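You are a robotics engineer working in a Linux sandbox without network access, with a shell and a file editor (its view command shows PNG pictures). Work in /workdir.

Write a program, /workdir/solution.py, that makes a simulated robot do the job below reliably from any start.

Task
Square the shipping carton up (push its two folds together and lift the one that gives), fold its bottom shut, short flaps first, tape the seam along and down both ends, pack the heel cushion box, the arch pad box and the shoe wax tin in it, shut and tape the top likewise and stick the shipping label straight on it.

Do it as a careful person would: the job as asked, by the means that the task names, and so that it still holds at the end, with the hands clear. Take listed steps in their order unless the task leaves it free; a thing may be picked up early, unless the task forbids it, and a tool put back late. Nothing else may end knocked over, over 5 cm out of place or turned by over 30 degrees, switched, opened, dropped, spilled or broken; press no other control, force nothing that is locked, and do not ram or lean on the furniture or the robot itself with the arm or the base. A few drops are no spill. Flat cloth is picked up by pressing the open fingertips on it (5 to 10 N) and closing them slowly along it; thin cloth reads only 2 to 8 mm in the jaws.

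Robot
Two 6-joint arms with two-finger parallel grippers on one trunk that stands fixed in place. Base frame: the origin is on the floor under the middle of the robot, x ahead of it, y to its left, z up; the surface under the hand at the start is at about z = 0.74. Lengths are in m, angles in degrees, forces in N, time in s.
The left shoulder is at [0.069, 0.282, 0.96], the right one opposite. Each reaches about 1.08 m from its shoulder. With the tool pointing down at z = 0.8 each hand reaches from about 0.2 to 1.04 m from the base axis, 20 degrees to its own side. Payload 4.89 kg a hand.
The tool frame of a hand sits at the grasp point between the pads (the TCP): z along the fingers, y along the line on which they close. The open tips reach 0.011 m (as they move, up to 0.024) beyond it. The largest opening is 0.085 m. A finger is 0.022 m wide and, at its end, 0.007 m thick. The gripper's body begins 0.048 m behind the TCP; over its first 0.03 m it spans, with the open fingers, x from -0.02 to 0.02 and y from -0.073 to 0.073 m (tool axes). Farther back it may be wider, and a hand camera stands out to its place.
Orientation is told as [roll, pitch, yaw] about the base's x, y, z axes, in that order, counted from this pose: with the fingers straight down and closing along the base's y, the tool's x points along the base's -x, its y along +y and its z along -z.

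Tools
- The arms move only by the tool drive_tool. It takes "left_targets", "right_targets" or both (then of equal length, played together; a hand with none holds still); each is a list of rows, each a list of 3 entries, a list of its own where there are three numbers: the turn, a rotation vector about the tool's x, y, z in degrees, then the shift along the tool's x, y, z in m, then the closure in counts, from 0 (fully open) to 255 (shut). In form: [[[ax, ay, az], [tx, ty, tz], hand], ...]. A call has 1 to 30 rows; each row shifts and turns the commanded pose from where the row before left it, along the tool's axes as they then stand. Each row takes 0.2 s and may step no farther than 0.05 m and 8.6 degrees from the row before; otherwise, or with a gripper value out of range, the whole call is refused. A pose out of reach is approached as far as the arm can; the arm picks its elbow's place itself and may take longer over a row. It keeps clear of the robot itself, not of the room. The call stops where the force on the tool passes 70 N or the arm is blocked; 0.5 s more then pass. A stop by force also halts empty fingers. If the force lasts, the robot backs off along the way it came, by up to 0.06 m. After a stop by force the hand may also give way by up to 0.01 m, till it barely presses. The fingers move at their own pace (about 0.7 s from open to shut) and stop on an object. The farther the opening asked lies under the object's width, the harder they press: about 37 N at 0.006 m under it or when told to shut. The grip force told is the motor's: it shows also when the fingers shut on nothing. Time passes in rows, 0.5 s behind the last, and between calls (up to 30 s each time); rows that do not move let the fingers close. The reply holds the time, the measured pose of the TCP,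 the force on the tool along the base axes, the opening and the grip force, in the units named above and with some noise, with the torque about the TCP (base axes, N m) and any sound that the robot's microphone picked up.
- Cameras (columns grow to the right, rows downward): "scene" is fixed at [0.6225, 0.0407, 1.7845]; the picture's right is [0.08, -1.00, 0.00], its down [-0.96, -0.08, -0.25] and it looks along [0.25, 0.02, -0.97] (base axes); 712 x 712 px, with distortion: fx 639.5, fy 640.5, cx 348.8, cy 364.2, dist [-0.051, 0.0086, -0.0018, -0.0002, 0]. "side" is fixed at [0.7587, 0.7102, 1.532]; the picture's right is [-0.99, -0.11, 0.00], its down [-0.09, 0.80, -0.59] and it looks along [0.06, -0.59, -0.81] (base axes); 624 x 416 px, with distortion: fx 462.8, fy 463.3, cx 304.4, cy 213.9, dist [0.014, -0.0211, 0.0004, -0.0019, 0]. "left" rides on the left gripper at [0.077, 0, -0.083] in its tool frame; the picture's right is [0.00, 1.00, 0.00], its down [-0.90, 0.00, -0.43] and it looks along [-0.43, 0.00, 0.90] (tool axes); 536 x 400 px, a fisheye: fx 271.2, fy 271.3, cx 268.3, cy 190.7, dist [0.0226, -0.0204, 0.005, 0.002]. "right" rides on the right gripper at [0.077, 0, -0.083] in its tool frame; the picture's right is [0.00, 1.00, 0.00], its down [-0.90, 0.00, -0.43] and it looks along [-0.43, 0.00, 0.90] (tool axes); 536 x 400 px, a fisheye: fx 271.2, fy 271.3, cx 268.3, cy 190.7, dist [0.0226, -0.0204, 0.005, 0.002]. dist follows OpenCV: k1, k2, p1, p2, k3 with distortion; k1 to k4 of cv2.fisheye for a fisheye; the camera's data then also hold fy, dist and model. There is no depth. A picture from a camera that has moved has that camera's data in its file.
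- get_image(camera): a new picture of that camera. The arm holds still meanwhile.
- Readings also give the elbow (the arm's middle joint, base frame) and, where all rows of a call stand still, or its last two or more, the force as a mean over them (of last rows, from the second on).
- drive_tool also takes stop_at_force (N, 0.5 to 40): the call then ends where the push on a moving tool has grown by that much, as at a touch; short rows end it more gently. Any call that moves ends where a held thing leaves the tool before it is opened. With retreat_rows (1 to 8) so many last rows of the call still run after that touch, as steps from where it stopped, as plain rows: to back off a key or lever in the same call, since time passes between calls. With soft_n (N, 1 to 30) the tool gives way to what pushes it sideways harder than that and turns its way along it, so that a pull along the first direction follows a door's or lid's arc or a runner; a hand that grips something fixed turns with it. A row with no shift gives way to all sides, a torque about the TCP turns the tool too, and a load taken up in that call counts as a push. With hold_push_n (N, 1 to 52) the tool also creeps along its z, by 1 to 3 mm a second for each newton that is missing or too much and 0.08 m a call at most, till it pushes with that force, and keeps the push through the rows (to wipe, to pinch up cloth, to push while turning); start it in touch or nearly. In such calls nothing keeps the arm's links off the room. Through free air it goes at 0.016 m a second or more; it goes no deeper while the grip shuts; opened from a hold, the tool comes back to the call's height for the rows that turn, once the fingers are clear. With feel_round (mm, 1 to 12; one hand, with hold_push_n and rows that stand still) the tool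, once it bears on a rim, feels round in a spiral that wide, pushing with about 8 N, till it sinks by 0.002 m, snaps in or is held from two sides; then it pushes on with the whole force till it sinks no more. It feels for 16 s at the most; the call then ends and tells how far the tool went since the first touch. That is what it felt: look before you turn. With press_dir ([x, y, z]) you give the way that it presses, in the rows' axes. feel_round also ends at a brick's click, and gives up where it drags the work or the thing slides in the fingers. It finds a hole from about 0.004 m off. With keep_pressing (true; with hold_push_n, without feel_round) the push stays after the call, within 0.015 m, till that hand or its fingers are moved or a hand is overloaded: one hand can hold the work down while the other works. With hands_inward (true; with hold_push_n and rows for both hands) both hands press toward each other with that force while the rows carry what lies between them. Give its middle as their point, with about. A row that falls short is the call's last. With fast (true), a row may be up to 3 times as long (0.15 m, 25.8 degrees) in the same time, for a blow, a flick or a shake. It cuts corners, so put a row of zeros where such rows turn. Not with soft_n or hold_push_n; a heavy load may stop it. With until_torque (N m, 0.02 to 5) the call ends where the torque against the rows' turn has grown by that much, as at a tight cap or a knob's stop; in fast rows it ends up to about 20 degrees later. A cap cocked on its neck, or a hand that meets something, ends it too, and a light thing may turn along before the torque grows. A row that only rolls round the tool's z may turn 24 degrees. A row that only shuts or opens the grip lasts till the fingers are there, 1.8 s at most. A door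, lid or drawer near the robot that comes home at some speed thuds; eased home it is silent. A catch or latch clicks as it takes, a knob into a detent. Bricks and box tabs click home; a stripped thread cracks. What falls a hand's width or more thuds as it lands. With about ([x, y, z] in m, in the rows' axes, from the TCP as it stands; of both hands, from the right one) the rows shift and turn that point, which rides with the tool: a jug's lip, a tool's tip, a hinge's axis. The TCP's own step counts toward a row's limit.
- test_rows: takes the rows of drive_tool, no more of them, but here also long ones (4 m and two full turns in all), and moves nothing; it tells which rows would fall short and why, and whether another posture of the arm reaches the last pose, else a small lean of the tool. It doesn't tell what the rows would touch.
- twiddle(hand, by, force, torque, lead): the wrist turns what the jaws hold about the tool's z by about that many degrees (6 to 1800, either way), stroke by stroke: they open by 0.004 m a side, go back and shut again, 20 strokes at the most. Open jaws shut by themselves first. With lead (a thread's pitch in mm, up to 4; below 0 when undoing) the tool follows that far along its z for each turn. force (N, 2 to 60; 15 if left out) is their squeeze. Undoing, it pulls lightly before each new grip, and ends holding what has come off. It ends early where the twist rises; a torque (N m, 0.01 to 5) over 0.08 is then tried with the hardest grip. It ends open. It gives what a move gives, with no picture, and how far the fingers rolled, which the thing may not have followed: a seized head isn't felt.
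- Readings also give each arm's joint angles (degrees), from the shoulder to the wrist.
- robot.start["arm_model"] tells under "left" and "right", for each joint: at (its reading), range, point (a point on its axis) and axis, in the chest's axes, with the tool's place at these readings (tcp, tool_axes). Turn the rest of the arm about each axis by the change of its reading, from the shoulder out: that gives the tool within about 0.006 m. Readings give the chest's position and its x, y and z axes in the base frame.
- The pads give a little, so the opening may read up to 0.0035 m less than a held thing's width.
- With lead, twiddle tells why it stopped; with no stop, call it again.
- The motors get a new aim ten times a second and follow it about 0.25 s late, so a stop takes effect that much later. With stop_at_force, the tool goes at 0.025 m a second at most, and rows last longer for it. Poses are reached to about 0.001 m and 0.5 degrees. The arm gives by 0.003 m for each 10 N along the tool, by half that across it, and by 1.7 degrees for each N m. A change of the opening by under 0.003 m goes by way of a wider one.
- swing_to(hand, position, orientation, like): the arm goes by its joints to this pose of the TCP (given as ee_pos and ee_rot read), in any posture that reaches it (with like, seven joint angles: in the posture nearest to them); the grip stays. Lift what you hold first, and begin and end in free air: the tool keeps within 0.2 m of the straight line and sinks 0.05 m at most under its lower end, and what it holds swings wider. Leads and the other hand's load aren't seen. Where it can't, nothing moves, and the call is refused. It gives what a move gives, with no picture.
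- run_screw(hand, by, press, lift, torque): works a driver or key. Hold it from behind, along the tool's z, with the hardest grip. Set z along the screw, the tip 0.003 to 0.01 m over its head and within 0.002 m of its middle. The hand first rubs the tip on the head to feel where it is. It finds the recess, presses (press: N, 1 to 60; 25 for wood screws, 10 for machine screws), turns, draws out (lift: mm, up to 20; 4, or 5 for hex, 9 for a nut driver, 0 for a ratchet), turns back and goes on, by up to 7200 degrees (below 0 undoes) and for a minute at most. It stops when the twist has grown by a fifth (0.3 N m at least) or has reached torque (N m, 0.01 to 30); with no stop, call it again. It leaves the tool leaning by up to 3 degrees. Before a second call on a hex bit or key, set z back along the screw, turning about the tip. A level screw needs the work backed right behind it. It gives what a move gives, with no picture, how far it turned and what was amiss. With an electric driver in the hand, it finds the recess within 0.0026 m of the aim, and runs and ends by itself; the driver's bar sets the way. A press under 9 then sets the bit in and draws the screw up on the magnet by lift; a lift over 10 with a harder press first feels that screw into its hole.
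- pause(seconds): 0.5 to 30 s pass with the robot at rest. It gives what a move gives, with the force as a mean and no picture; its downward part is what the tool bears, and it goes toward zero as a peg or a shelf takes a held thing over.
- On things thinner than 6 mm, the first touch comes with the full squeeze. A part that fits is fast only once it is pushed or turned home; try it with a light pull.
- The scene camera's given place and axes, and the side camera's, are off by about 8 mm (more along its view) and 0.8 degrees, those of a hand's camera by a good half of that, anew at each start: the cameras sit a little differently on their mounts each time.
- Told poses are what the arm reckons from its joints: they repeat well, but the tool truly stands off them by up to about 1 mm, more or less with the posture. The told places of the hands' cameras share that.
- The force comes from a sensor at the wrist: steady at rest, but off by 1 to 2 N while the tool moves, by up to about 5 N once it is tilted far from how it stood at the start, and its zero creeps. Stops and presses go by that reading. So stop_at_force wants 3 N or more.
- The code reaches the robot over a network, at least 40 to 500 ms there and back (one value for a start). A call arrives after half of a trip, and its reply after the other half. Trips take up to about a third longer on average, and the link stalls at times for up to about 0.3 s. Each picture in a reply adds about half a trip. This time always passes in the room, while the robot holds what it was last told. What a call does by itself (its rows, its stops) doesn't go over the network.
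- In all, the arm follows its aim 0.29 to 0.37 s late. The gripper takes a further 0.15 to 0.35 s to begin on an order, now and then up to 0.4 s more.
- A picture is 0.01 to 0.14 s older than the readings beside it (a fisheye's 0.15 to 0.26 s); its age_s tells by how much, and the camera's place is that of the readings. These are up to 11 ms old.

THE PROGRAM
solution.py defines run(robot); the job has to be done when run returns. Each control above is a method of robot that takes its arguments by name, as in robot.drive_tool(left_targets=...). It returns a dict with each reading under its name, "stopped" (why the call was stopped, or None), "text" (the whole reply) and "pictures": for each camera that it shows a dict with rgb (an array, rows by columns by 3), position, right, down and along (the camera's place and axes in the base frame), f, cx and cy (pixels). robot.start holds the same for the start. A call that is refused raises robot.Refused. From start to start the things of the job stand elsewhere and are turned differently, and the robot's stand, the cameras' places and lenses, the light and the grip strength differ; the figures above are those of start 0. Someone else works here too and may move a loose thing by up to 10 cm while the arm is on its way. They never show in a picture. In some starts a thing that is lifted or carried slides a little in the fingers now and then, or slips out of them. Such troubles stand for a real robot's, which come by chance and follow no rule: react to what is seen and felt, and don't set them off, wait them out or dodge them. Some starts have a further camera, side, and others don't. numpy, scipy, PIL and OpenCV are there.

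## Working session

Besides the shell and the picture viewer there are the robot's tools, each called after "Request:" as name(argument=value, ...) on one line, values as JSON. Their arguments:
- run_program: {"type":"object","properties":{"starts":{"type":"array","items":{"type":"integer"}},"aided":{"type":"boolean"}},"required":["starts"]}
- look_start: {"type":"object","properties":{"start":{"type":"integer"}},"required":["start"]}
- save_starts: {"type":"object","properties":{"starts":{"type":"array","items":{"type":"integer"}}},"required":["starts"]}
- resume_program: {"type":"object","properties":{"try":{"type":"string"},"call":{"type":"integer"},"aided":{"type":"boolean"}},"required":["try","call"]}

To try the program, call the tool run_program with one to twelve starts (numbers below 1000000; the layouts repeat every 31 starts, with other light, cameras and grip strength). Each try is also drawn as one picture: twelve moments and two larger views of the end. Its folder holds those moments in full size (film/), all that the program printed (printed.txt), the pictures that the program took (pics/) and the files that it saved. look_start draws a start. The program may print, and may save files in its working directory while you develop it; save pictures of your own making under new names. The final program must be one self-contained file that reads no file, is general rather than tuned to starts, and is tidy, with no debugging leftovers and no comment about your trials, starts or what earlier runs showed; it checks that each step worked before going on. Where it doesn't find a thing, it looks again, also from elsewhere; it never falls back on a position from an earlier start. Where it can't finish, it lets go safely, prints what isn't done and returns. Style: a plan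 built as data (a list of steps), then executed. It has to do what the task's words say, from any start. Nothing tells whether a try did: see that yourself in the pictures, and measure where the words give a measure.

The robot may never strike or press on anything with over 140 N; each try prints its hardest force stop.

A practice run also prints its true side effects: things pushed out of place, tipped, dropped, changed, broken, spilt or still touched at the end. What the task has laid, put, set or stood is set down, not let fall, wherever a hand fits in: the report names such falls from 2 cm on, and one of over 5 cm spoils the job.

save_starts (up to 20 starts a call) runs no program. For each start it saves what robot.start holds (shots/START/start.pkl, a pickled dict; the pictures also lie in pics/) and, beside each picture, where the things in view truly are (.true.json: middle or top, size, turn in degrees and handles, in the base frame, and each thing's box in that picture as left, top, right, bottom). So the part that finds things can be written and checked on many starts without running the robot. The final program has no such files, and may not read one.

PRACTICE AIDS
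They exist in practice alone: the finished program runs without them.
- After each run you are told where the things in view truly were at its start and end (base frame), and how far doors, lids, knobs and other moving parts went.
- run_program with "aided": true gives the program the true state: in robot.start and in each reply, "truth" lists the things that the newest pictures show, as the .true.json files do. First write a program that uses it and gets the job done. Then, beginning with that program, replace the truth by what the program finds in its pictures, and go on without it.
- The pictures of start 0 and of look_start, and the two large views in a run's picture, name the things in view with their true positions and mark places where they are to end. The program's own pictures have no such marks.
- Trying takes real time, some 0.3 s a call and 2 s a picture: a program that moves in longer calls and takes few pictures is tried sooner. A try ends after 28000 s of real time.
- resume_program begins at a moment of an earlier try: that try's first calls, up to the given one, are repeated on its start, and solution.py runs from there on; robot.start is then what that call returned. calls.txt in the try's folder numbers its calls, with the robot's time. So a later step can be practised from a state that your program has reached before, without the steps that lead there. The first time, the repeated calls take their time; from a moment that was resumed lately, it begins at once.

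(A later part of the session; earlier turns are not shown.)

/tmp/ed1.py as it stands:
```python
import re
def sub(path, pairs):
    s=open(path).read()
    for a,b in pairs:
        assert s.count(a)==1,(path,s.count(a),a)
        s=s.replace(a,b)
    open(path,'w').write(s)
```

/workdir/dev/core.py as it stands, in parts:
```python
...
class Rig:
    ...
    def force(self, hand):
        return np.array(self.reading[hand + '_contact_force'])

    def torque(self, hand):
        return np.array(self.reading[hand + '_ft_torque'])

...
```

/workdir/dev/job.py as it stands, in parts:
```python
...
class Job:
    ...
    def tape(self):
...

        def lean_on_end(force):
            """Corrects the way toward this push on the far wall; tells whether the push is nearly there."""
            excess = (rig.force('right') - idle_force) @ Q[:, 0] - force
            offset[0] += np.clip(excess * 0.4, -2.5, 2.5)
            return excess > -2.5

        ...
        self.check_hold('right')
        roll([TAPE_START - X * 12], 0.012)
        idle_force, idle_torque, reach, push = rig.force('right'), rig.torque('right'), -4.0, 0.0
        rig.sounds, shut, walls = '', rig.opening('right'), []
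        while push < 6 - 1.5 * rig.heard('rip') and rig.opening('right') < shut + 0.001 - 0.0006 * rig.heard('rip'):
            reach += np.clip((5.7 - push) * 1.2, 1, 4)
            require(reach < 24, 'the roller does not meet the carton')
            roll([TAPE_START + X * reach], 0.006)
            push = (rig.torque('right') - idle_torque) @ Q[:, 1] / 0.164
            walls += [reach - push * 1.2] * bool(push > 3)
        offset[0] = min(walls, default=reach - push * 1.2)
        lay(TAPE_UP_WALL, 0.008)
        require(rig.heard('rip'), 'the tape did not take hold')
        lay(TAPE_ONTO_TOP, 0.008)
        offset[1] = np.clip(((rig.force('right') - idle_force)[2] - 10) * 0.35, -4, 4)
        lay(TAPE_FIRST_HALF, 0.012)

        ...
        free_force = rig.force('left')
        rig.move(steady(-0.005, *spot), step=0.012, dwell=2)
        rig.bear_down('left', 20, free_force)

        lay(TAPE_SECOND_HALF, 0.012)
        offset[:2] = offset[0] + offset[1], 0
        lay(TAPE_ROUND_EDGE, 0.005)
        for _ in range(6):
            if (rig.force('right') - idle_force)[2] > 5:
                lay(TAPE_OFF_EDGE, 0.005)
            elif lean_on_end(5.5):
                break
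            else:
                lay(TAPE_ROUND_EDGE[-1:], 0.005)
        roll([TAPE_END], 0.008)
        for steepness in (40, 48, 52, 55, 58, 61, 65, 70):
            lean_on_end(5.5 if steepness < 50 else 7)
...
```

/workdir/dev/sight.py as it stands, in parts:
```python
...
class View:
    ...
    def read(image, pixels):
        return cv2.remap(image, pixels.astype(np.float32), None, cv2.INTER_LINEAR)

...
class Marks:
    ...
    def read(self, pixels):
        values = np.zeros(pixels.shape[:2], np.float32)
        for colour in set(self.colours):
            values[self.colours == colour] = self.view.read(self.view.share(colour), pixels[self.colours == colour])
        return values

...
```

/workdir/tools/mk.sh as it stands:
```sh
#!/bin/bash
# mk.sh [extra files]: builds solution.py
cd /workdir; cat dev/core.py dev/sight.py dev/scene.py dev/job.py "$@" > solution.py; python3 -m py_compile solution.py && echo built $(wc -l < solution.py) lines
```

```bash
cd /workdir; cat > /tmp/e.py <<'EOF'
exec(open('/tmp/ed1.py').read().split('\nsub(')[0])
sub('/workdir/dev/job.py',[
("""        def lean_on_end(force):""","""        def leverage():
            return (rig.torque('right') - idle_torque) @ Q[:, 1]

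        def lean_on_end(force):"""),
("push = (rig.torque('right') - idle_torque) @ Q[:, 1] / 0.164","push = leverage() / 0.164"),
("            if (rig.force('right') - idle_force)[2] > 5:","            if (rig.force('right') - idle_force)[2] > 4 or leverage() > 0.15:"),
])
EOF
python3 /tmp/e.py; tools/mk.sh; grep -n "Job.take\|_take" tools/dry2.py; cat tools/pshow.sh; (SEED=1 timeout 550 python3 tools/dry2.py $(seq 0 15) > /tmp/p1.txt 2>&1 & SEED=1 timeout 550 python3 tools/dry2.py $(seq 16 30) > /tmp/p2.txt 2>&1; wait); cat /tmp/p1.txt /tmp/p2.txt > /tmp/p.txt; tools/pshow.sh /tmp/p.txt | cut -c1-200 | head -60
```

```text
built 2060 lines
74:_take=Job.take
75:def take(self,hand,thing,grasp,width,*a): self.rig.robot.width=(hand,width); _take(self,hand,thing,grasp,width,*a)
76:Job.take=take
#!/bin/bash
cat "$@" | grep -vE "tape gun': -?0.00[0-3]?[0-9]?\}|\{'l-carton': -?0.00?[0-9]?[0-9]?\}|\{'r-label feeder': 0.00" | awk '/== start/{h=$3;next} /^   flat/{f=$0;next} /^   calls/{next} {if(h!=""){print "== " h f; h=""} print}' | sed 's/np.float64//g' | cut -c1-190
== 0   flat [  0.82    0.001 -17.496] -> [array([ 0.75 ,  0.013, -7.   ])] work [0.735 0.025]
   !! tape the bottom | seize 1606  {'r-tape gun': -0.0108}
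   !! pack the heel cushion box | seize 1606  {'l-heel cushion box': -0.0193}
   !! pack the arch pad box | seize 1606  {'l-arch pad box': -0.0189}
   !! pack the shoe wax tin | seize 1606  {'l-shoe wax tin': -0.0155}
   !! tape the top | seize 1606  {'r-tape gun': -0.0108}
== 1   flat [ 0.787  0.028 -0.046] -> [] work [0.735 0.04 ]
   !! tape the bottom | seize 1606  {'r-tape gun': -0.0108}
   !! pack the heel cushion box | seize 1606  {'l-heel cushion box': -0.0193}
   !! pack the arch pad box | seize 1606  {'l-arch pad box': -0.0189}
   !! pack the shoe wax tin | seize 1606  {'l-shoe wax tin': -0.0155}
   !! tape the top | seize 1606  {'r-tape gun': -0.0108}
== 2   flat [ 0.789 -0.018 -0.194] -> [] work [0.735 0.03 ]
   !! tape the bottom | seize 1606  {'r-tape gun': -0.0107}
   !! pack the heel cushion box | seize 1606  {'l-heel cushion box': -0.0193}
   !! pack the arch pad box | seize 1606  {'l-arch pad box': -0.0189}
   !! pack the shoe wax tin | seize 1606  {'l-shoe wax tin': -0.0155}
   !! tape the top | seize 1606  {'r-tape gun': -0.0107}
== 3   flat [ 0.789 -0.07  -0.529] -> [array([ 0.75 , -0.078,  0.   ])] work [ 0.735 -0.07 ]
   !! tape the bottom | seize 1606  {'r-tape gun': -0.0107}
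   !! pack the heel cushion box | seize 1606  {'l-heel cushion box': -0.0193}
   !! pack the arch pad box | seize 1606  {'l-arch pad box': -0.0189}
   !! pack the shoe wax tin | seize 1606  {'l-shoe wax tin': -0.0155}
   !! tape the top | seize 1606  {'r-tape gun': -0.0107}
== 4   flat [ 0.789 -0.07   0.858] -> [] work [ 0.735 -0.03 ]
   !! tape the bottom | seize 1606  {'r-tape gun': -0.0108}
   !! pack the heel cushion box | seize 1606  {'l-heel cushion box': -0.0193}
   !! pack the arch pad box | seize 1606  {'l-arch pad box': -0.0189}
   !! pack the shoe wax tin | seize 1606  {'l-shoe wax tin': -0.0155}
   !! tape the top | seize 1606  {'r-tape gun': -0.0107}
== 5   flat [ 0.785  0.079 -0.682] -> [array([0.75 , 0.071, 0.   ])] work [0.735 0.045]
   !! tape the bottom | seize 1606  {'r-tape gun': -0.0108}
   !! pack the heel cushion box | seize 1606  {'l-heel cushion box': -0.0193}
   !! pack the arch pad box | seize 1606  {'l-arch pad box': -0.0189}
   !! pack the shoe wax tin | seize 1606  {'l-shoe wax tin': -0.0155}
   !! tape the top | seize 1606  {'r-tape gun': -0.0107}
== 6   flat [ 0.786 -0.07  -0.231] -> [array([ 0.765, -0.074,  0.   ])] work [ 0.735 -0.07 ]
   !! tape the bottom | seize 1606  {'r-tape gun': -0.0107}
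   !! pack the heel cushion box | seize 1606  {'l-heel cushion box': -0.0193}
   !! pack the arch pad box | seize 1606  {'l-arch pad box': -0.0189}
   !! pack the shoe wax tin | seize 1606  {'l-shoe wax tin': -0.0155}
   !! tape the top | seize 1606  {'r-tape gun': -0.0107}
== 7   flat [0.803 0.002 8.744] -> [array([0.75 , 0.038, 0.   ])] work [0.735 0.04 ]
   !! tape the bottom | seize 1606  {'r-tape gun': -0.0107}
   !! pack the heel cushion box | seize 1606  {'l-heel cushion box': -0.0193}
   !! pack the arch pad box | seize 1606  {'l-arch pad box': -0.0189}
   !! pack the shoe wax tin | seize 1606  {'l-shoe wax tin': -0.0155}
== the   flat [ 0.796 -0.089 26.889] -> [array([ 0.75 , -0.053,  0.   ])] work [ 0.735 -0.035]
   !! tape the bottom | seize 1606  {'r-tape gun': -0.0107}
   !! pack the heel cushion box | seize 1606  {'l-heel cushion box': -0.0193}
   !! pack the arch pad box | seize 1606  {'l-arch pad box': -0.0189}
   !! pack the shoe wax tin | seize 1606  {'l-shoe wax tin': -0.0155}
   !! tape the top | seize 1606  {'r-tape gun': -0.0108}
== 17   flat [ 0.79  -0.049 -1.21 ] -> [array([ 0.75 , -0.025,  0.   ])] work [ 0.735 -0.01 ]
   !! tape the bottom | seize 1606  {'r-tape gun': -0.0108}
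   !! pack the heel cushion box | seize 1606  {'l-heel cushion box': -0.0193}
   !! pack the arch pad box | seize 1606  {'l-arch pad box': -0.0189}
   !! pack the shoe wax tin | seize 1606  {'l-shoe wax tin': -0.0155}
   !! tape the top | seize 1604  {'r-tape gun': 0.0}
   !! tape the top | seize 1606  {'r-tape gun': -0.0107}
```

```bash
cd /workdir; tools/pshow.sh /tmp/p.txt | grep -v "seize 1606" | cut -c1-200 | grep -B1 -v "^==" | head -40; grep -c "== start" /tmp/p1.txt /tmp/p2.txt; grep -h calls /tmp/p.txt | head -5; cp solution.py /tmp/sol_plain.py; grep -n "solution.py" tools/dry2.py; tools/mk.sh dev/dbg.py; mkdir -p bak/dev_061; cp dev/{core,sight,scene,job,dbg}.py bak/dev_061/
```

```text
== 17   flat [ 0.79  -0.049 -1.21 ] -> [array([ 0.75 , -0.025,  0.   ])] work [ 0.735 -0.01 ]
   !! tape the top | seize 1604  {'r-tape gun': 0.0}
== 18   flat [ 0.836  0.163 11.148] -> [array([0.75 , 0.171, 0.   ])] work [0.735 0.145]
   !! tape the top | tape 1821  {'arms': 0.0021}
   !! put the gun back | put_back 1668 travel {'r-carton': 0.0009}
--
== 22   flat [  0.8     0.057 -27.439] -> [array([0.75 , 0.069, 0.   ])] work [0.735 0.045]
   !! tape the top | seize 1604  {'r-tape gun': 0.0}
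/tmp/p1.txt:8
/tmp/p2.txt:8
   calls 196 pics 119 sim 686 cpu 40.4
   calls 189 pics 113 sim 650 cpu 35.5
   calls 190 pics 113 sim 652 cpu 35.5
   calls 196 pics 119 sim 679 cpu 38.6
   calls 191 pics 113 sim 659 cpu 35.8
4:exec(compile(src,'solution.py','exec'))
built 2227 lines
```

Request:
run_program(starts=[254,255,256,257,258,259,260,261,262,263,264,265])

```text
start 254: the program ran to its end; ended at 849 s after 389 calls; force stops 0; side effects: none; picture: runs/061_start254/film.png
truly, at the start (base frame, m): shipping carton middle [0.788, 0.02, 0.742], turned -90.0 degrees; heel cushion box middle [0.753, 0.236, 0.767], turned -63.0 degrees; shipping carton inside top [0.743, 0.02, 0.833], turned -90.0 degrees; arch pad box middle [0.825, 0.272, 0.764], turned -63.0 degrees; shoe wax tin middle [0.895, 0.308, 0.761], turned -63.0 degrees; shipping label middle [0.709, -0.39, 0.815], turned -90.0 degrees; shipping carton back bottom flap middle [0.692, -0.16, 0.752], turned to 0.0 degrees (shut 90.0, open 0.0); shipping carton back wall middle [0.788, -0.16, 0.752], turned to 178.0 degrees (shut 90.0, open 0.0); shipping carton front bottom flap middle [0.692, 0.02, 0.742], turned to 0.0 degrees (shut 90.0, open 0.0); label feeder middle [0.723, -0.39, 0.777], turned -90.0 degrees; shipping carton left bottom flap middle [0.696, 0.04, 0.749], turned to 0.0 degrees (shut 90.0, open 0.0); order board middle [0.823, 0.271, 0.744], turned -63.0 degrees; shipping carton back top flap middle [0.884, -0.16, 0.752], turned to 0.0 degrees (shut 90.0, open 0.0); shipping carton left wall middle [0.788, 0.04, 0.749], turned to 2.0 degrees (shut 90.0, open 0.0); shipping carton front top flap middle [0.884, 0.02, 0.742], turned to 0.0 degrees (shut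 90.0, open 0.0); shipping carton left top flap middle [0.88, 0.04, 0.749], turned to 0.0 degrees (shut 90.0, open 0.0)
truly, at the end (base frame, m): shipping carton middle [0.797, 0.002, 0.792], turned -40.0 degrees; heel cushion box middle [0.732, -0.024, 0.765], turned -129.0 degrees; shipping carton inside top [0.738, -0.069, 0.748], turned -40.0 degrees; arch pad box middle [0.782, -0.076, 0.762], turned -130.0 degrees; shoe wax tin middle [0.675, -0.091, 0.76], turned -58.0 degrees; shipping label middle [0.719, -0.101, 0.845], turned -130.0 degrees; label feeder middle [0.723, -0.39, 0.777], turned -90.0 degrees; shipping carton back top flap middle [0.712, -0.108, 0.843], turned to 90.0 degrees (shut 90.0, open 0.0); shipping carton back wall middle [0.683, -0.143, 0.792], turned to 91.7 degrees (shut 90.0, open 0.0); red tape gun middle [0.886, -0.455, 0.769], turned 89.0 degrees; order board middle [0.823, 0.271, 0.744], turned -63.0 degrees; shipping carton right top flap middle [0.79, -0.114, 0.839], turned to 89.9 degrees (shut 90.0, open 0.0); shipping carton right wall middle [0.826, -0.142, 0.792], turned to 88.3 degrees (shut 90.0, open 0.0)
truly, parts that move: shipping carton back bottom flap turns from 90 (shut) to 0 (open) degrees: 0 at the start, 0 to 90.3 on the way, 90 at the end; shipping carton back wall turns from 90 (shut) to 0 (open) degrees: 178 at the start, 49.1 to 178 on the way, 91.7 at the end; shipping carton front bottom flap turns from 90 (shut) to 0 (open) degrees: 0 at the start, 0 to 90.3 on the way, 90 at the end; shipping carton left bottom flap turns from 90 (shut) to 0 (open) degrees: 0 at the start, 0 to 114.4 on the way, 89.7 at the end; shipping carton back top flap turns from 90 (shut) to 0 (open) degrees: 0 at the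 start, -0.9 to 90.3 on the way, 90 at the end; shipping carton left wall turns from 90 (shut) to 0 (open) degrees: 2 at the start, 2 to 130.9 on the way, 88.3 at the end; shipping carton front top flap turns from 90 (shut) to 0 (open) degrees: 0 at the start, -0.8 to 90.3 on the way, 90.1 at the end; shipping carton left top flap turns from 90 (shut) to 0 (open) degrees: 0 at the start, 0 to 113.5 on the way, 89.9 at the end
The carton is packed, taped and labelled.

start 255: the program ran to its end; ended at 780 s after 383 calls; force stops 0; side effects: none; picture: runs/061_start255/film.png
truly, at the start (base frame, m): shipping carton middle [0.787, 0.091, 0.742], turned -81.0 degrees; heel cushion box middle [0.921, 0.393, 0.767], turned 70.0 degrees; shipping carton inside top [0.743, 0.084, 0.833], turned -81.0 degrees; arch pad box middle [0.846, 0.42, 0.764], turned 70.0 degrees; shoe wax tin middle [0.772, 0.448, 0.761], turned 70.0 degrees; shipping label middle [0.726, -0.318, 0.815], turned -99.0 degrees; shipping carton back bottom flap middle [0.719, -0.102, 0.752], turned to 0.0 degrees (shut 90.0, open 0.0); shipping carton front bottom flap middle [0.692, 0.076, 0.742], turned to 0.0 degrees (shut 90.0, open 0.0); shipping carton left bottom flap middle [0.692, 0.096, 0.749], turned to 0.0 degrees (shut 90.0, open 0.0); shipping carton back wall middle [0.814, -0.087, 0.752], turned to 178.0 degrees (shut 90.0, open 0.0); label feeder middle [0.74, -0.32, 0.777], turned -99.0 degrees
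truly, at the end (base frame, m): shipping carton middle [0.794, 0.108, 0.792], turned -39.0 degrees; heel cushion box middle [0.728, 0.083, 0.765], turned 51.0 degrees; shipping carton inside top [0.735, 0.037, 0.748], turned -39.0 degrees; arch pad box middle [0.777, 0.032, 0.762], turned 50.0 degrees; shoe wax tin middle [0.674, 0.016, 0.76], turned 75.0 degrees; shipping label middle [0.714, 0.004, 0.845], turned -129.0 degrees; label feeder middle [0.74, -0.32, 0.777], turned -99.0 degrees; order board middle [0.848, 0.42, 0.744], turned 70.0 degrees; shipping carton left top flap middle [0.685, 0.079, 0.839], turned to 89.9 degrees (shut 90.0, open 0.0); shipping carton left wall middle [0.649, 0.108, 0.792], turned to 89.6 degrees (shut 90.0, open 0.0); red tape gun middle [0.897, -0.33, 0.769], turned 86.0 degrees; shipping carton front top flap middle [0.765, 0.073, 0.843], turned to 90.1 degrees (shut 90.0, open 0.0)
truly, parts that move: shipping carton back bottom flap turns from 90 (shut) to 0 (open) degrees: 0 at the start, 0 to 90.3 on the way, 90 at the end; shipping carton front bottom flap turns from 90 (shut) to 0 (open) degrees: 0 at the start, 0 to 90.3 on the way, 90 at the end; shipping carton left bottom flap turns from 90 (shut) to 0 (open) degrees: 0 at the start, 0 to 116.3 on the way, 89.7 at the end; shipping carton back wall turns from 90 (shut) to 0 (open) degrees: 178 at the start, 48.6 to 178 on the way, 90.4 at the end; shipping carton left wall turns from 90 (shut) to 0 (open) degrees: 2 at the start, 2 to 131.4 on the way, 89.6 at the end; shipping carton left top flap turns from 90 (shut) to 0 (open) degrees: 0 at the start, 0 to 114.4 on the way, 89.9 at the end; shipping carton front top flap turns from 90 (shut) to 0 (open) degrees: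 0 at the start, -1.1 to 90.3 on the way, 90.1 at the end; shipping carton back top flap turns from 90 (shut) to 0 (open) degrees: 0 at the start, -1.7 to 90.3 on the way, 90.1 at the end
The carton is packed, taped and labelled.

start 256: the program ran to its end; ended at 880 s after 384 calls; force stops 0; side effects: none; picture: runs/061_start256/film.png
truly, at the start (base frame, m): shipping carton middle [0.812, 0.119, 0.742], turned -74.0 degrees; heel cushion box middle [0.968, 0.394, 0.767], turned 108.0 degrees; shipping carton inside top [0.769, 0.107, 0.833], turned -74.0 degrees; arch pad box middle [0.892, 0.37, 0.764], turned 108.0 degrees; shoe wax tin middle [0.817, 0.346, 0.761], turned 108.0 degrees; shipping label middle [0.696, -0.338, 0.815], turned -65.0 degrees; label feeder middle [0.708, -0.333, 0.777], turned -65.0 degrees; shipping carton back bottom flap middle [0.769, -0.08, 0.752], turned to 0.0 degrees (shut 90.0, open 0.0); shipping carton right bottom flap middle [0.778, -0.099, 0.745], turned to -0.0 degrees (shut 90.0, open 0.0); red tape gun middle [0.887, -0.333, 0.769], turned 85.0 degrees; shipping carton back wall middle [0.861, -0.054, 0.752], turned to 178.0 degrees (shut 90.0, open 0.0); shipping carton right wall middle [0.867, -0.074, 0.745], turned to 2.0 degrees (shut 90.0, open 0.0); shipping carton front bottom flap middle [0.719, 0.093, 0.742], turned to 0.0 degrees (shut 90.0, open 0.0); shipping carton left bottom flap middle [0.718, 0.113, 0.749], turned to 0.0 degrees (shut 90.0, open 0.0); shipping carton right top flap middle [0.956, -0.048, 0.745], turned to -0.0 degrees (shut 90.0, open 0.0); shipping carton back top flap middle [0.954, -0.028, 0.752], turned to 0.0 degrees (shut 90.0, open 0.0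)
truly, at the end (base frame, m): shipping carton middle [0.795, 0.11, 0.792], turned -41.0 degrees; heel cushion box middle [0.729, 0.085, 0.765], turned 50.0 degrees; shipping carton inside top [0.735, 0.04, 0.748], turned -41.0 degrees; arch pad box middle [0.777, 0.033, 0.762], turned 49.0 degrees; shoe wax tin middle [0.672, 0.02, 0.76], turned 112.0 degrees; shipping label middle [0.712, 0.01, 0.845], turned -131.0 degrees; label feeder middle [0.708, -0.333, 0.777], turned -65.0 degrees; shipping carton left top flap middle [0.686, 0.083, 0.839], turned to 89.9 degrees (shut 90.0, open 0.0); shipping carton left wall middle [0.651, 0.112, 0.792], turned to 88.9 degrees (shut 90.0, open 0.0); red tape gun middle [0.887, -0.334, 0.769], turned 84.0 degrees; order board middle [0.894, 0.371, 0.744], turned 108.0 degrees; shipping carton front top flap middle [0.765, 0.075, 0.843], turned to 90.1 degrees (shut 90.0, open 0.0)
truly, parts that move: shipping carton back bottom flap turns from 90 (shut) to 0 (open) degrees: 0 at the start, 0 to 90.3 on the way, 90 at the end; shipping carton right bottom flap turns from 90 (shut) to 0 (open) degrees: -0 at the start, -0 to 125 on the way, 89.7 at the end; shipping carton back wall turns from 90 (shut) to 0 (open) degrees: 178 at the start, 48.4 to 178 on the way, 91.1 at the end; shipping carton right wall turns from 90 (shut) to 0 (open) degrees: 2 at the start, 2 to 131.6 on the way, 88.9 at the end; shipping carton front bottom flap turns from 90 (shut) to 0 (open) degrees: 0 at the start, 0 to 90.3 on the way, 90 at the end; shipping carton left bottom flap turns from 90 (shut) to 0 (open) degrees: 0 at the start, 0 to 115.2 on the way, 89.7 at the end; shipping carton right top flap turns from 90 (shut) to 0 (open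) degrees: -0 at the start, -0 to 114.7 on the way, 89.9 at the end; shipping carton back top flap turns from 90 (shut) to 0 (open) degrees: 0 at the start, -1.2 to 90.3 on the way, 90.1 at the end
The carton is packed, taped and labelled.

start 257: the program ran to its end; ended at 324 s after 172 calls; force stops 0; side effects: none; picture: runs/061_start257/film.png
truly, at the start (base frame, m): shipping carton middle [0.754, -0.005, 0.742], turned -96.0 degrees; heel cushion box middle [0.743, 0.345, 0.767], turned -134.0 degrees; shipping carton inside top [0.71, 0.0, 0.833], turned -96.0 degrees; arch pad box middle [0.8, 0.289, 0.764], turned -134.0 degrees; shoe wax tin middle [0.857, 0.234, 0.761], turned -134.0 degrees; shipping label middle [0.704, -0.373, 0.815], turned -110.0 degrees; shipping carton back bottom flap middle [0.639, -0.173, 0.752], turned to 0.0 degrees (shut 90.0, open 0.0); shipping carton right bottom flap middle [0.641, -0.194, 0.745], turned to -0.0 degrees (shut 90.0, open 0.0); shipping carton back wall middle [0.735, -0.184, 0.752], turned to 178.0 degrees (shut 90.0, open 0.0); shipping carton front bottom flap middle [0.658, 0.006, 0.742], turned to 0.0 degrees (shut 90.0, open 0.0); shipping carton left bottom flap middle [0.664, 0.025, 0.749], turned to 0.0 degrees (shut 90.0, open 0.0); order board middle [0.799, 0.29, 0.744], turned -134.0 degrees; shipping carton left wall middle [0.756, 0.015, 0.749], turned to 2.0 degrees (shut 90.0, open 0.0); label feeder middle [0.717, -0.378, 0.777], turned -110.0 degrees; shipping carton back top flap middle [0.831, -0.194, 0.752], turned to 0.0 degrees (shut 90.0, open 0.0); shipping carton right top flap middle [0.825, -0.213, 0.745], turned to -0.0 degrees (shut 90.0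, open 0.0)
truly, at the end (base frame, m): shipping carton middle [0.669, -0.126, 0.881], turned -39.0 degrees; heel cushion box middle [0.743, 0.345, 0.767], turned -134.0 degrees; shipping carton inside top [0.727, -0.054, 0.926], turned -39.0 degrees; arch pad box middle [0.8, 0.289, 0.764], turned -134.0 degrees; shoe wax tin middle [0.857, 0.234, 0.761], turned -134.0 degrees; shipping label middle [0.704, -0.373, 0.815], turned -110.0 degrees; label feeder middle [0.717, -0.378, 0.777], turned -110.0 degrees; shipping carton front bottom flap middle [0.692, -0.097, 0.96], turned to 53.0 degrees (shut 90.0, open 0.0); shipping carton right bottom flap middle [0.781, -0.097, 0.929], turned to 88.5 degrees (shut 90.0, open 0.0); order board middle [0.799, 0.29, 0.744], turned -134.0 degrees; shipping carton right wall middle [0.816, -0.126, 0.881], turned to 88.8 degrees (shut 90.0, open 0.0); shipping carton front top flap middle [0.67, -0.125, 0.785], turned to 1.5 degrees (shut 90.0, open 0.0); shipping carton left bottom flap middle [0.677, -0.014, 0.929], turned to 88.5 degrees (shut 90.0, open 0.0); shipping carton back bottom flap middle [0.765, -0.014, 0.96], turned to 52.6 degrees (shut 90.0, open 0.0)
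truly, parts that move: shipping carton back bottom flap turns from 90 (shut) to 0 (open) degrees: 0 at the start, 0 to 90.3 on the way, 52.6 at the end; shipping carton right bottom flap turns from 90 (shut) to 0 (open) degrees: -0 at the start, -0 to 120.2 on the way, 88.5 at the end; shipping carton back wall turns from 90 (shut) to 0 (open) degrees: 178 at the start, 48.4 to 178 on the way, 91.2 at the end; shipping carton front bottom flap turns from 90 (shut) to 0 (open) degrees: 0 at the start, 0 to 90.3 on the way, 53 at the end; shipping carton left bottom flap turns from 90 (shut) to 0 (open) degrees: 0 at the start, 0 to 117.9 on the way, 88.5 at the end; shipping carton left wall turns from 90 (shut) to 0 (open) degrees: 2 at the start, 2 to 131.6 on the way, 88.8 at the end; shipping carton back top flap turns from 90 (shut) to 0 (open) degrees: 0 at the start, 0 to 2.3 on the way, 1.5 at the end; shipping carton right top flap turns from 90 (shut) to 0 (open) degrees: -0 at the start, -0.7 to -0 on the way, -0.7 at the end
Trouble while trying to tape the bottom: a move was stopped in row 24 (right hand): the held thing left the tool.
Trouble while trying to tape the bottom: there is no room for the arms.
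Trouble while trying to tape the bottom: there is no room for the arms.
Trouble while trying to tape the bottom: there is no room for the arms.
Trouble while trying to tape the bottom: there is no room for the arms.
Trouble while trying to tape the bottom: there is no room for the arms.
Not done: tape the bottom; put the gun back; check the bottom tape; lay the carton on its side; stand it top up; turn its top seam to the gun; pack the heel cushion box; pack the arch pad box; pack the shoe wax tin; fold the short top flaps; fold the long top flaps; tape the top; put the gun back; check the top tape; peel the label off the feeder; stick the label on; check the label; take the hands away.

start 258: the program ran to its end; ended at 863 s after 383 calls; force stops 0; side effects: none; picture: runs/061_start258/film.png
truly, at the start (base frame, m): shipping carton middle [0.754, 0.045, 0.742], turned -87.0 degrees; heel cushion box middle [0.808, 0.389, 0.767], turned -167.0 degrees; shipping carton inside top [0.71, 0.043, 0.833], turned -87.0 degrees; arch pad box middle [0.826, 0.311, 0.764], turned -167.0 degrees; shoe wax tin middle [0.843, 0.234, 0.761], turned -167.0 degrees; shipping label middle [0.724, -0.427, 0.815], turned -95.0 degrees; shipping carton back bottom flap middle [0.667, -0.14, 0.752], turned to 0.0 degrees (shut 90.0, open 0.0); shipping carton right bottom flap middle [0.672, -0.159, 0.745], turned to -0.0 degrees (shut 90.0, open 0.0); order board middle [0.825, 0.313, 0.744], turned -167.0 degrees; shipping carton back wall middle [0.763, -0.135, 0.752], turned to 178.0 degrees (shut 90.0, open 0.0); shipping carton right wall middle [0.764, -0.155, 0.745], turned to 2.0 degrees (shut 90.0, open 0.0); shipping carton front bottom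 flap middle [0.658, 0.04, 0.742], turned to 0.0 degrees (shut 90.0, open 0.0); shipping carton left bottom flap middle [0.661, 0.06, 0.749], turned to 0.0 degrees (shut 90.0, open 0.0); shipping carton left wall middle [0.753, 0.065, 0.749], turned to 2.0 degrees (shut 90.0, open 0.0); shipping carton back top flap middle [0.859, -0.13, 0.752], turned to 0.0 degrees (shut 90.0, open 0.0); cream tray middle [0.833, 0.685, 0.757], turned -90.0 degrees
truly, at the end (base frame, m): shipping carton middle [0.793, 0.037, 0.792], turned -40.0 degrees; heel cushion box middle [0.728, 0.012, 0.765], turned -129.0 degrees; shipping carton inside top [0.734, -0.033, 0.748], turned -40.0 degrees; arch pad box middle [0.777, -0.039, 0.762], turned -131.0 degrees; shoe wax tin middle [0.672, -0.055, 0.76], turned -162.0 degrees; shipping label middle [0.713, -0.066, 0.845], turned -130.0 degrees; label feeder middle [0.738, -0.428, 0.777], turned -95.0 degrees; order board middle [0.825, 0.313, 0.744], turned -167.0 degrees; red tape gun middle [0.89, -0.463, 0.769], turned 91.0 degrees; shipping carton back wall middle [0.677, -0.106, 0.792], turned to 91.1 degrees (shut 90.0, open 0.0); shipping carton back top flap middle [0.707, -0.071, 0.843], turned to 90.1 degrees (shut 90.0, open 0.0); shipping carton right top flap middle [0.785, -0.078, 0.839], turned to 89.8 degrees (shut 90.0, open 0.0)
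truly, parts that move: shipping carton back bottom flap turns from 90 (shut) to 0 (open) degrees: 0 at the start, 0 to 90.3 on the way, 90 at the end; shipping carton right bottom flap turns from 90 (shut) to 0 (open) degrees: -0 at the start, -0 to 124.4 on the way, 89.7 at the end; shipping carton back wall turns from 90 (shut) to 0 (open) degrees: 178 at the start, 48.6 to 178 on the way, 91.1 at the end; shipping carton right wall turns from 90 (shut) to 0 (open) degrees: 2 at the start, 2 to 131.4 on the way, 88.9 at the end; shipping carton front bottom flap turns from 90 (shut) to 0 (open) degrees: 0 at the start, 0 to 90.3 on the way, 90 at the end; shipping carton left bottom flap turns from 90 (shut) to 0 (open) degrees: 0 at the start, 0 to 115.5 on the way, 89.7 at the end; shipping carton left wall turns from 90 (shut) to 0 (open) degrees: 2 at the start, 2 to 131.4 on the way, 88.9 at the end; shipping carton back top flap turns from 90 (shut) to 0 (open) degrees: 0 at the start, -0.2 to 90.3 on the way, 90.1 at the end
The carton is packed, taped and labelled.

start 259: the program ran to its end; ended at 816 s after 384 calls; force stops 0; side effects: none; picture: runs/061_start259/film.png
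truly, at the start (base frame, m): shipping carton middle [0.807, 0.081, 0.742], turned -85.0 degrees; heel cushion box middle [0.841, 0.351, 0.767], turned -110.0 degrees; shipping carton inside top [0.762, 0.077, 0.833], turned -85.0 degrees; arch pad box middle [0.916, 0.323, 0.764], turned -110.0 degrees; shoe wax tin middle [0.991, 0.296, 0.761], turned -110.0 degrees; shipping label middle [0.784, -0.286, 0.815], turned -88.0 degrees; shipping carton back bottom flap middle [0.726, -0.106, 0.752], turned to 0.0 degrees (shut 90.0, open 0.0); label feeder middle [0.798, -0.285, 0.777], turned -88.0 degrees; shipping carton left bottom flap middle [0.713, 0.093, 0.749], turned to 0.0 degrees (shut 90.0, open 0.0); shipping carton back wall middle [0.822, -0.098, 0.752], turned to 178.0 degrees (shut 90.0, open 0.0); shipping carton front bottom flap middle [0.711, 0.073, 0.742], turned to 0.0 degrees (shut 90.0, open 0.0); order board middle [0.915, 0.324, 0.744], turned -110.0 degrees; shipping carton left wall middle [0.805, 0.101, 0.749], turned to 2.0 degrees (shut 90.0, open 0.0); shipping carton back top flap middle [0.918, -0.089, 0.752], turned to 0.0 degrees (shut 90.0, open 0.0); shipping carton left top flap middle [0.897, 0.11, 0.749], turned to 0.0 degrees (shut 90.0, open 0.0); shipping carton front top flap middle [0.902, 0.09, 0.742], turned to 0.0 degrees (shut 90.0, open 0.0)
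truly, at the end (base frame, m): shipping carton middle [0.789, 0.112, 0.792], turned -37.0 degrees; heel cushion box middle [0.726, 0.083, 0.765], turned -127.0 degrees; shipping carton inside top [0.733, 0.039, 0.748], turned -37.0 degrees; arch pad box middle [0.778, 0.034, 0.762], turned -127.0 degrees; shoe wax tin middle [0.674, 0.016, 0.76], turned -179.0 degrees; shipping label middle [0.714, 0.006, 0.845], turned -127.0 degrees; label feeder middle [0.798, -0.285, 0.777], turned -88.0 degrees; shipping carton left top flap middle [0.683, 0.079, 0.839], turned to 89.8 degrees (shut 90.0, open 0.0); shipping carton left wall middle [0.646, 0.106, 0.792], turned to 88.4 degrees (shut 90.0, open 0.0); shipping carton front top flap middle [0.761, 0.076, 0.843], turned to 90.1 degrees (shut 90.0, open 0.0)
truly, parts that move: shipping carton back bottom flap turns from 90 (shut) to 0 (open) degrees: 0 at the start, 0 to 90.3 on the way, 90 at the end; shipping carton left bottom flap turns from 90 (shut) to 0 (open) degrees: 0 at the start, 0 to 114.2 on the way, 89.7 at the end; shipping carton back wall turns from 90 (shut) to 0 (open) degrees: 178 at the start, 46.2 to 178 on the way, 91.6 at the end; shipping carton front bottom flap turns from 90 (shut) to 0 (open) degrees: 0 at the start, -2.8 to 90.3 on the way, 90 at the end; shipping carton left wall turns from 90 (shut) to 0 (open) degrees: 2 at the start, 2 to 133.8 on the way, 88.4 at the end; shipping carton back top flap turns from 90 (shut) to 0 (open) degrees: 0 at the start, -2.3 to 90.3 on the way, 90 at the end; shipping carton left top flap turns from 90 (shut) to 0 (open) degrees: 0 at the start, 0 to 113 on the way, 89.8 at the end; shipping carton front top flap turns from 90 (shut) to 0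 (open) degrees: 0 at the start, -1.2 to 90.3 on the way, 90.1 at the end
The carton is packed, taped and labelled.

start 260: the program ran to its end; ended at 850 s after 423 calls; force stops 0; side effects: none; picture: runs/061_start260/film.png
truly, at the start (base frame, m): shipping carton middle [0.749, 0.076, 0.742], turned -73.0 degrees; heel cushion box middle [0.706, 0.305, 0.767], turned -59.0 degrees; shipping carton inside top [0.707, 0.063, 0.833], turned -73.0 degrees; arch pad box middle [0.774, 0.346, 0.764], turned -59.0 degrees; shoe wax tin middle [0.841, 0.387, 0.761], turned -59.0 degrees; shipping label middle [0.726, -0.387, 0.815], turned -89.0 degrees; shipping carton back bottom flap middle [0.71, -0.124, 0.752], turned to 0.0 degrees (shut 90.0, open 0.0); shipping carton back wall middle [0.802, -0.096, 0.752], turned to 178.0 degrees (shut 90.0, open 0.0); shipping carton front bottom flap middle [0.657, 0.048, 0.742], turned to 0.0 degrees (shut 90.0, open 0.0); shipping carton left bottom flap middle [0.655, 0.068, 0.749], turned to 0.0 degrees (shut 90.0, open 0.0); order board middle [0.772, 0.345, 0.744], turned -59.0 degrees; label feeder middle [0.74, -0.386, 0.777], turned -89.0 degrees; shipping carton left wall middle [0.743, 0.095, 0.749], turned to 2.0 degrees (shut 90.0, open 0.0); shipping carton back top flap middle [0.894, -0.068, 0.752], turned to 0.0 degrees (shut 90.0, open 0.0); shipping carton front top flap middle [0.841, 0.104, 0.742], turned to 0.0 degrees (shut 90.0, open 0.0); shipping carton left top flap middle [0.832, 0.122, 0.749], turned to 0.0 degrees (shut 90.0, open 0.0)
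truly, at the end (base frame, m): shipping carton middle [0.791, 0.071, 0.792], turned -39.0 degrees; heel cushion box middle [0.725, 0.046, 0.765], turned -129.0 degrees; shipping carton inside top [0.732, 0.0, 0.748], turned -39.0 degrees; arch pad box middle [0.775, -0.005, 0.762], turned -129.0 degrees; shoe wax tin middle [0.672, -0.022, 0.76], turned -54.0 degrees; shipping label middle [0.711, -0.032, 0.845], turned -130.0 degrees; label feeder middle [0.74, -0.386, 0.777], turned -89.0 degrees; order board middle [0.772, 0.345, 0.744], turned -59.0 degrees; red tape gun middle [0.921, -0.417, 0.769], turned 90.0 degrees
truly, parts that move: shipping carton back bottom flap turns from 90 (shut) to 0 (open) degrees: 0 at the start, 0 to 90.3 on the way, 90 at the end; shipping carton back wall turns from 90 (shut) to 0 (open) degrees: 178 at the start, 48.6 to 178 on the way, 91.1 at the end; shipping carton front bottom flap turns from 90 (shut) to 0 (open) degrees: 0 at the start, 0 to 90.3 on the way, 90 at the end; shipping carton left bottom flap turns from 90 (shut) to 0 (open) degrees: 0 at the start, 0 to 115.2 on the way, 89.7 at the end; shipping carton left wall turns from 90 (shut) to 0 (open) degrees: 2 at the start, 2 to 131.4 on the way, 88.9 at the end; shipping carton back top flap turns from 90 (shut) to 0 (open) degrees: 0 at the start, -2 to 90.3 on the way, 90.1 at the end; shipping carton front top flap turns from 90 (shut) to 0 (open) degrees: 0 at the start, -1.1 to 90.3 on the way, 90.1 at the end; shipping carton left top flap turns from 90 (shut) to 0 (open) degrees: 0 at the start, 0 to 112.8 on the way, 89.9 at the end
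Trouble while trying to tape the top: the tape gun has slipped out of the fingers.
The carton is packed, taped and labelled.

start 261: the program ran to its end; ended at 868 s after 382 calls; force stops 0; side effects: none; picture: runs/061_start261/film.png
truly, at the start (base frame, m): shipping carton middle [0.83, 0.001, 0.742], turned -89.0 degrees; heel cushion box middle [0.897, 0.321, 0.767], turned 122.0 degrees; shipping carton inside top [0.785, 0.0, 0.833], turned -89.0 degrees; arch pad box middle [0.829, 0.278, 0.764], turned 122.0 degrees; shoe wax tin middle [0.762, 0.236, 0.761], turned 122.0 degrees; shipping label middle [0.688, -0.384, 0.815], turned -71.0 degrees; shipping carton back bottom flap middle [0.738, -0.181, 0.752], turned to 0.0 degrees (shut 90.0, open 0.0); shipping carton right bottom flap middle [0.742, -0.201, 0.745], turned to -0.0 degrees (shut 90.0, open 0.0); order board middle [0.831, 0.279, 0.744], turned 122.0 degrees; label feeder middle [0.701, -0.379, 0.777], turned -71.0 degrees; shipping carton front bottom flap middle [0.734, -0.001, 0.742], turned to 0.0 degrees (shut 90.0, open 0.0); shipping carton left bottom flap middle [0.737, 0.019, 0.749], turned to 0.0 degrees (shut 90.0, open 0.0); shipping carton back wall middle [0.834, -0.179, 0.752], turned to 178.0 degrees (shut 90.0, open 0.0); shipping carton right wall middle [0.835, -0.199, 0.745], turned to 2.0 degrees (shut 90.0, open 0.0); shipping carton left wall middle [0.829, 0.021, 0.749], turned to 2.0 degrees (shut 90.0, open 0.0)
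truly, at the end (base frame, m): shipping carton middle [0.796, 0.005, 0.792], turned -39.0 degrees; heel cushion box middle [0.731, -0.022, 0.765], turned 52.0 degrees; shipping carton inside top [0.738, -0.067, 0.748], turned -39.0 degrees; arch pad box middle [0.781, -0.071, 0.762], turned 52.0 degrees; shoe wax tin middle [0.676, -0.089, 0.76], turned 128.0 degrees; shipping label middle [0.719, -0.099, 0.845], turned -128.0 degrees; label feeder middle [0.701, -0.379, 0.777], turned -71.0 degrees; shipping carton back top flap middle [0.712, -0.105, 0.843], turned to 90.0 degrees (shut 90.0, open 0.0); shipping carton back wall middle [0.683, -0.141, 0.792], turned to 91.1 degrees (shut 90.0, open 0.0); red tape gun middle [0.889, -0.464, 0.769], turned 93.0 degrees; order board middle [0.831, 0.279, 0.744], turned 122.0 degrees; shipping carton right top flap middle [0.791, -0.11, 0.839], turned to 89.8 degrees (shut 90.0, open 0.0)
truly, parts that move: shipping carton back bottom flap turns from 90 (shut) to 0 (open) degrees: 0 at the start, 0 to 90.3 on the way, 90 at the end; shipping carton right bottom flap turns from 90 (shut) to 0 (open) degrees: -0 at the start, -0 to 125.1 on the way, 89.7 at the end; shipping carton front bottom flap turns from 90 (shut) to 0 (open) degrees: 0 at the start, 0 to 90.3 on the way, 90 at the end; shipping carton left bottom flap turns from 90 (shut) to 0 (open) degrees: 0 at the start, 0 to 115.6 on the way, 89.7 at the end; shipping carton back wall turns from 90 (shut) to 0 (open) degrees: 178 at the start, 48.3 to 178 on the way, 91.1 at the end; shipping carton right wall turns from 90 (shut) to 0 (open) degrees: 2 at the start, 2 to 131.7 on the way, 88.9 at the end; shipping carton left wall turns from 90 (shut) to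 0 (open) degrees: 2 at the start, 2 to 131.7 on the way, 88.9 at the end; shipping carton left top flap turns from 90 (shut) to 0 (open) degrees: 0 at the start, 0 to 113.9 on the way, 89.8 at the end
The carton is packed, taped and labelled.

start 262: the program ran to its end; ended at 885 s after 403 calls; force stops 0; side effects: none; picture: runs/061_start262/film.png
truly, at the start (base frame, m): shipping carton middle [0.838, 0.17, 0.742], turned -90.0 degrees; heel cushion box middle [0.946, 0.53, 0.767], turned -177.0 degrees; shipping carton inside top [0.793, 0.17, 0.833], turned -90.0 degrees; arch pad box middle [0.95, 0.45, 0.764], turned -177.0 degrees; shoe wax tin middle [0.954, 0.371, 0.761], turned -177.0 degrees; shipping label middle [0.759, -0.24, 0.815], turned -90.0 degrees; shipping carton back bottom flap middle [0.742, -0.01, 0.752], turned to 0.0 degrees (shut 90.0, open 0.0); label feeder middle [0.773, -0.24, 0.777], turned -90.0 degrees; shipping carton back wall middle [0.838, -0.01, 0.752], turned to 178.0 degrees (shut 90.0, open 0.0); shipping carton left bottom flap middle [0.746, 0.19, 0.749], turned to 0.0 degrees (shut 90.0, open 0.0)
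truly, at the end (base frame, m): shipping carton middle [0.795, 0.119, 0.792], turned -40.0 degrees; heel cushion box middle [0.728, 0.094, 0.765], turned 51.0 degrees; shipping carton inside top [0.736, 0.049, 0.748], turned -40.0 degrees; arch pad box middle [0.778, 0.044, 0.762], turned 50.0 degrees; shoe wax tin middle [0.675, 0.03, 0.76], turned 143.0 degrees; shipping label middle [0.714, 0.017, 0.845], turned -131.0 degrees; label feeder middle [0.773, -0.24, 0.777], turned -90.0 degrees; shipping carton left top flap middle [0.687, 0.091, 0.839], turned to 89.9 degrees (shut 90.0, open 0.0); shipping carton left wall middle [0.651, 0.119, 0.792], turned to 88.7 degrees (shut 90.0, open 0.0); shipping carton front top flap middle [0.765, 0.084, 0.843], turned to 90.1 degrees (shut 90.0, open 0.0)
truly, parts that move: shipping carton back bottom flap turns from 90 (shut) to 0 (open) degrees: 0 at the start, 0 to 90.3 on the way, 90 at the end; shipping carton back wall turns from 90 (shut) to 0 (open) degrees: 178 at the start, 48.3 to 178 on the way, 91.3 at the end; shipping carton left bottom flap turns from 90 (shut) to 0 (open) degrees: 0 at the start, 0 to 116.2 on the way, 89.7 at the end; shipping carton front bottom flap turns from 90 (shut) to 0 (open) degrees: 0 at the start, -2.5 to 90.3 on the way, 90 at the end; shipping carton left wall turns from 90 (shut) to 0 (open) degrees: 2 at the start, 2 to 131.7 on the way, 88.7 at the end; shipping carton left top flap turns from 90 (shut) to 0 (open) degrees: 0 at the start, 0 to 114.5 on the way, 89.9 at the end; shipping carton front top flap turns from 90 (shut) to 0 (open) degrees: 0 at the start, -1.1 to 90.3 on the way, 90.1 at the end; shipping carton back top flap turns from 90 (shut) to 0 (open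) degrees: 0 at the start, 0 to 90.3 on the way, 90 at the end
Trouble while trying to pack the arch pad box: the arch pad box is not in the fingers.
The carton is packed, taped and labelled.

start 263: the program ran to its end; ended at 748 s after 390 calls; force stops 0; side effects: none; picture: runs/061_start263/film.png
truly, at the start (base frame, m): shipping carton middle [0.788, 0.17, 0.742], turned -90.0 degrees; heel cushion box middle [0.881, 0.478, 0.767], turned 92.0 degrees; shipping carton inside top [0.743, 0.17, 0.833], turned -90.0 degrees; arch pad box middle [0.801, 0.475, 0.764], turned 92.0 degrees; shoe wax tin middle [0.722, 0.472, 0.761], turned 92.0 degrees; shipping label middle [0.709, -0.24, 0.815], turned -90.0 degrees; shipping carton back bottom flap middle [0.692, -0.01, 0.752], turned to 0.0 degrees (shut 90.0, open 0.0); shipping carton right bottom flap middle [0.696, -0.03, 0.745], turned to -0.0 degrees (shut 90.0, open 0.0); shipping carton back wall middle [0.788, -0.01, 0.752], turned to 178.0 degrees (shut 90.0, open 0.0); shipping carton front bottom flap middle [0.692, 0.17, 0.742], turned to 0.0 degrees (shut 90.0, open 0.0); shipping carton right wall middle [0.788, -0.03, 0.745], turned to 2.0 degrees (shut 90.0, open 0.0); shipping carton left bottom flap middle [0.696, 0.19, 0.749], turned to 0.0 degrees (shut 90.0, open 0.0); label feeder middle [0.723, -0.24, 0.777], turned -90.0 degrees; shipping carton left wall middle [0.788, 0.19, 0.749], turned to 2.0 degrees (shut 90.0, open 0.0); shipping carton back top flap middle [0.884, -0.01, 0.752], turned to 0.0 degrees (shut 90.0, open 0.0); shipping carton right top flap middle [0.88, -0.03, 0.745], turned to -0.0 degrees (shut 90.0, open 0.0)
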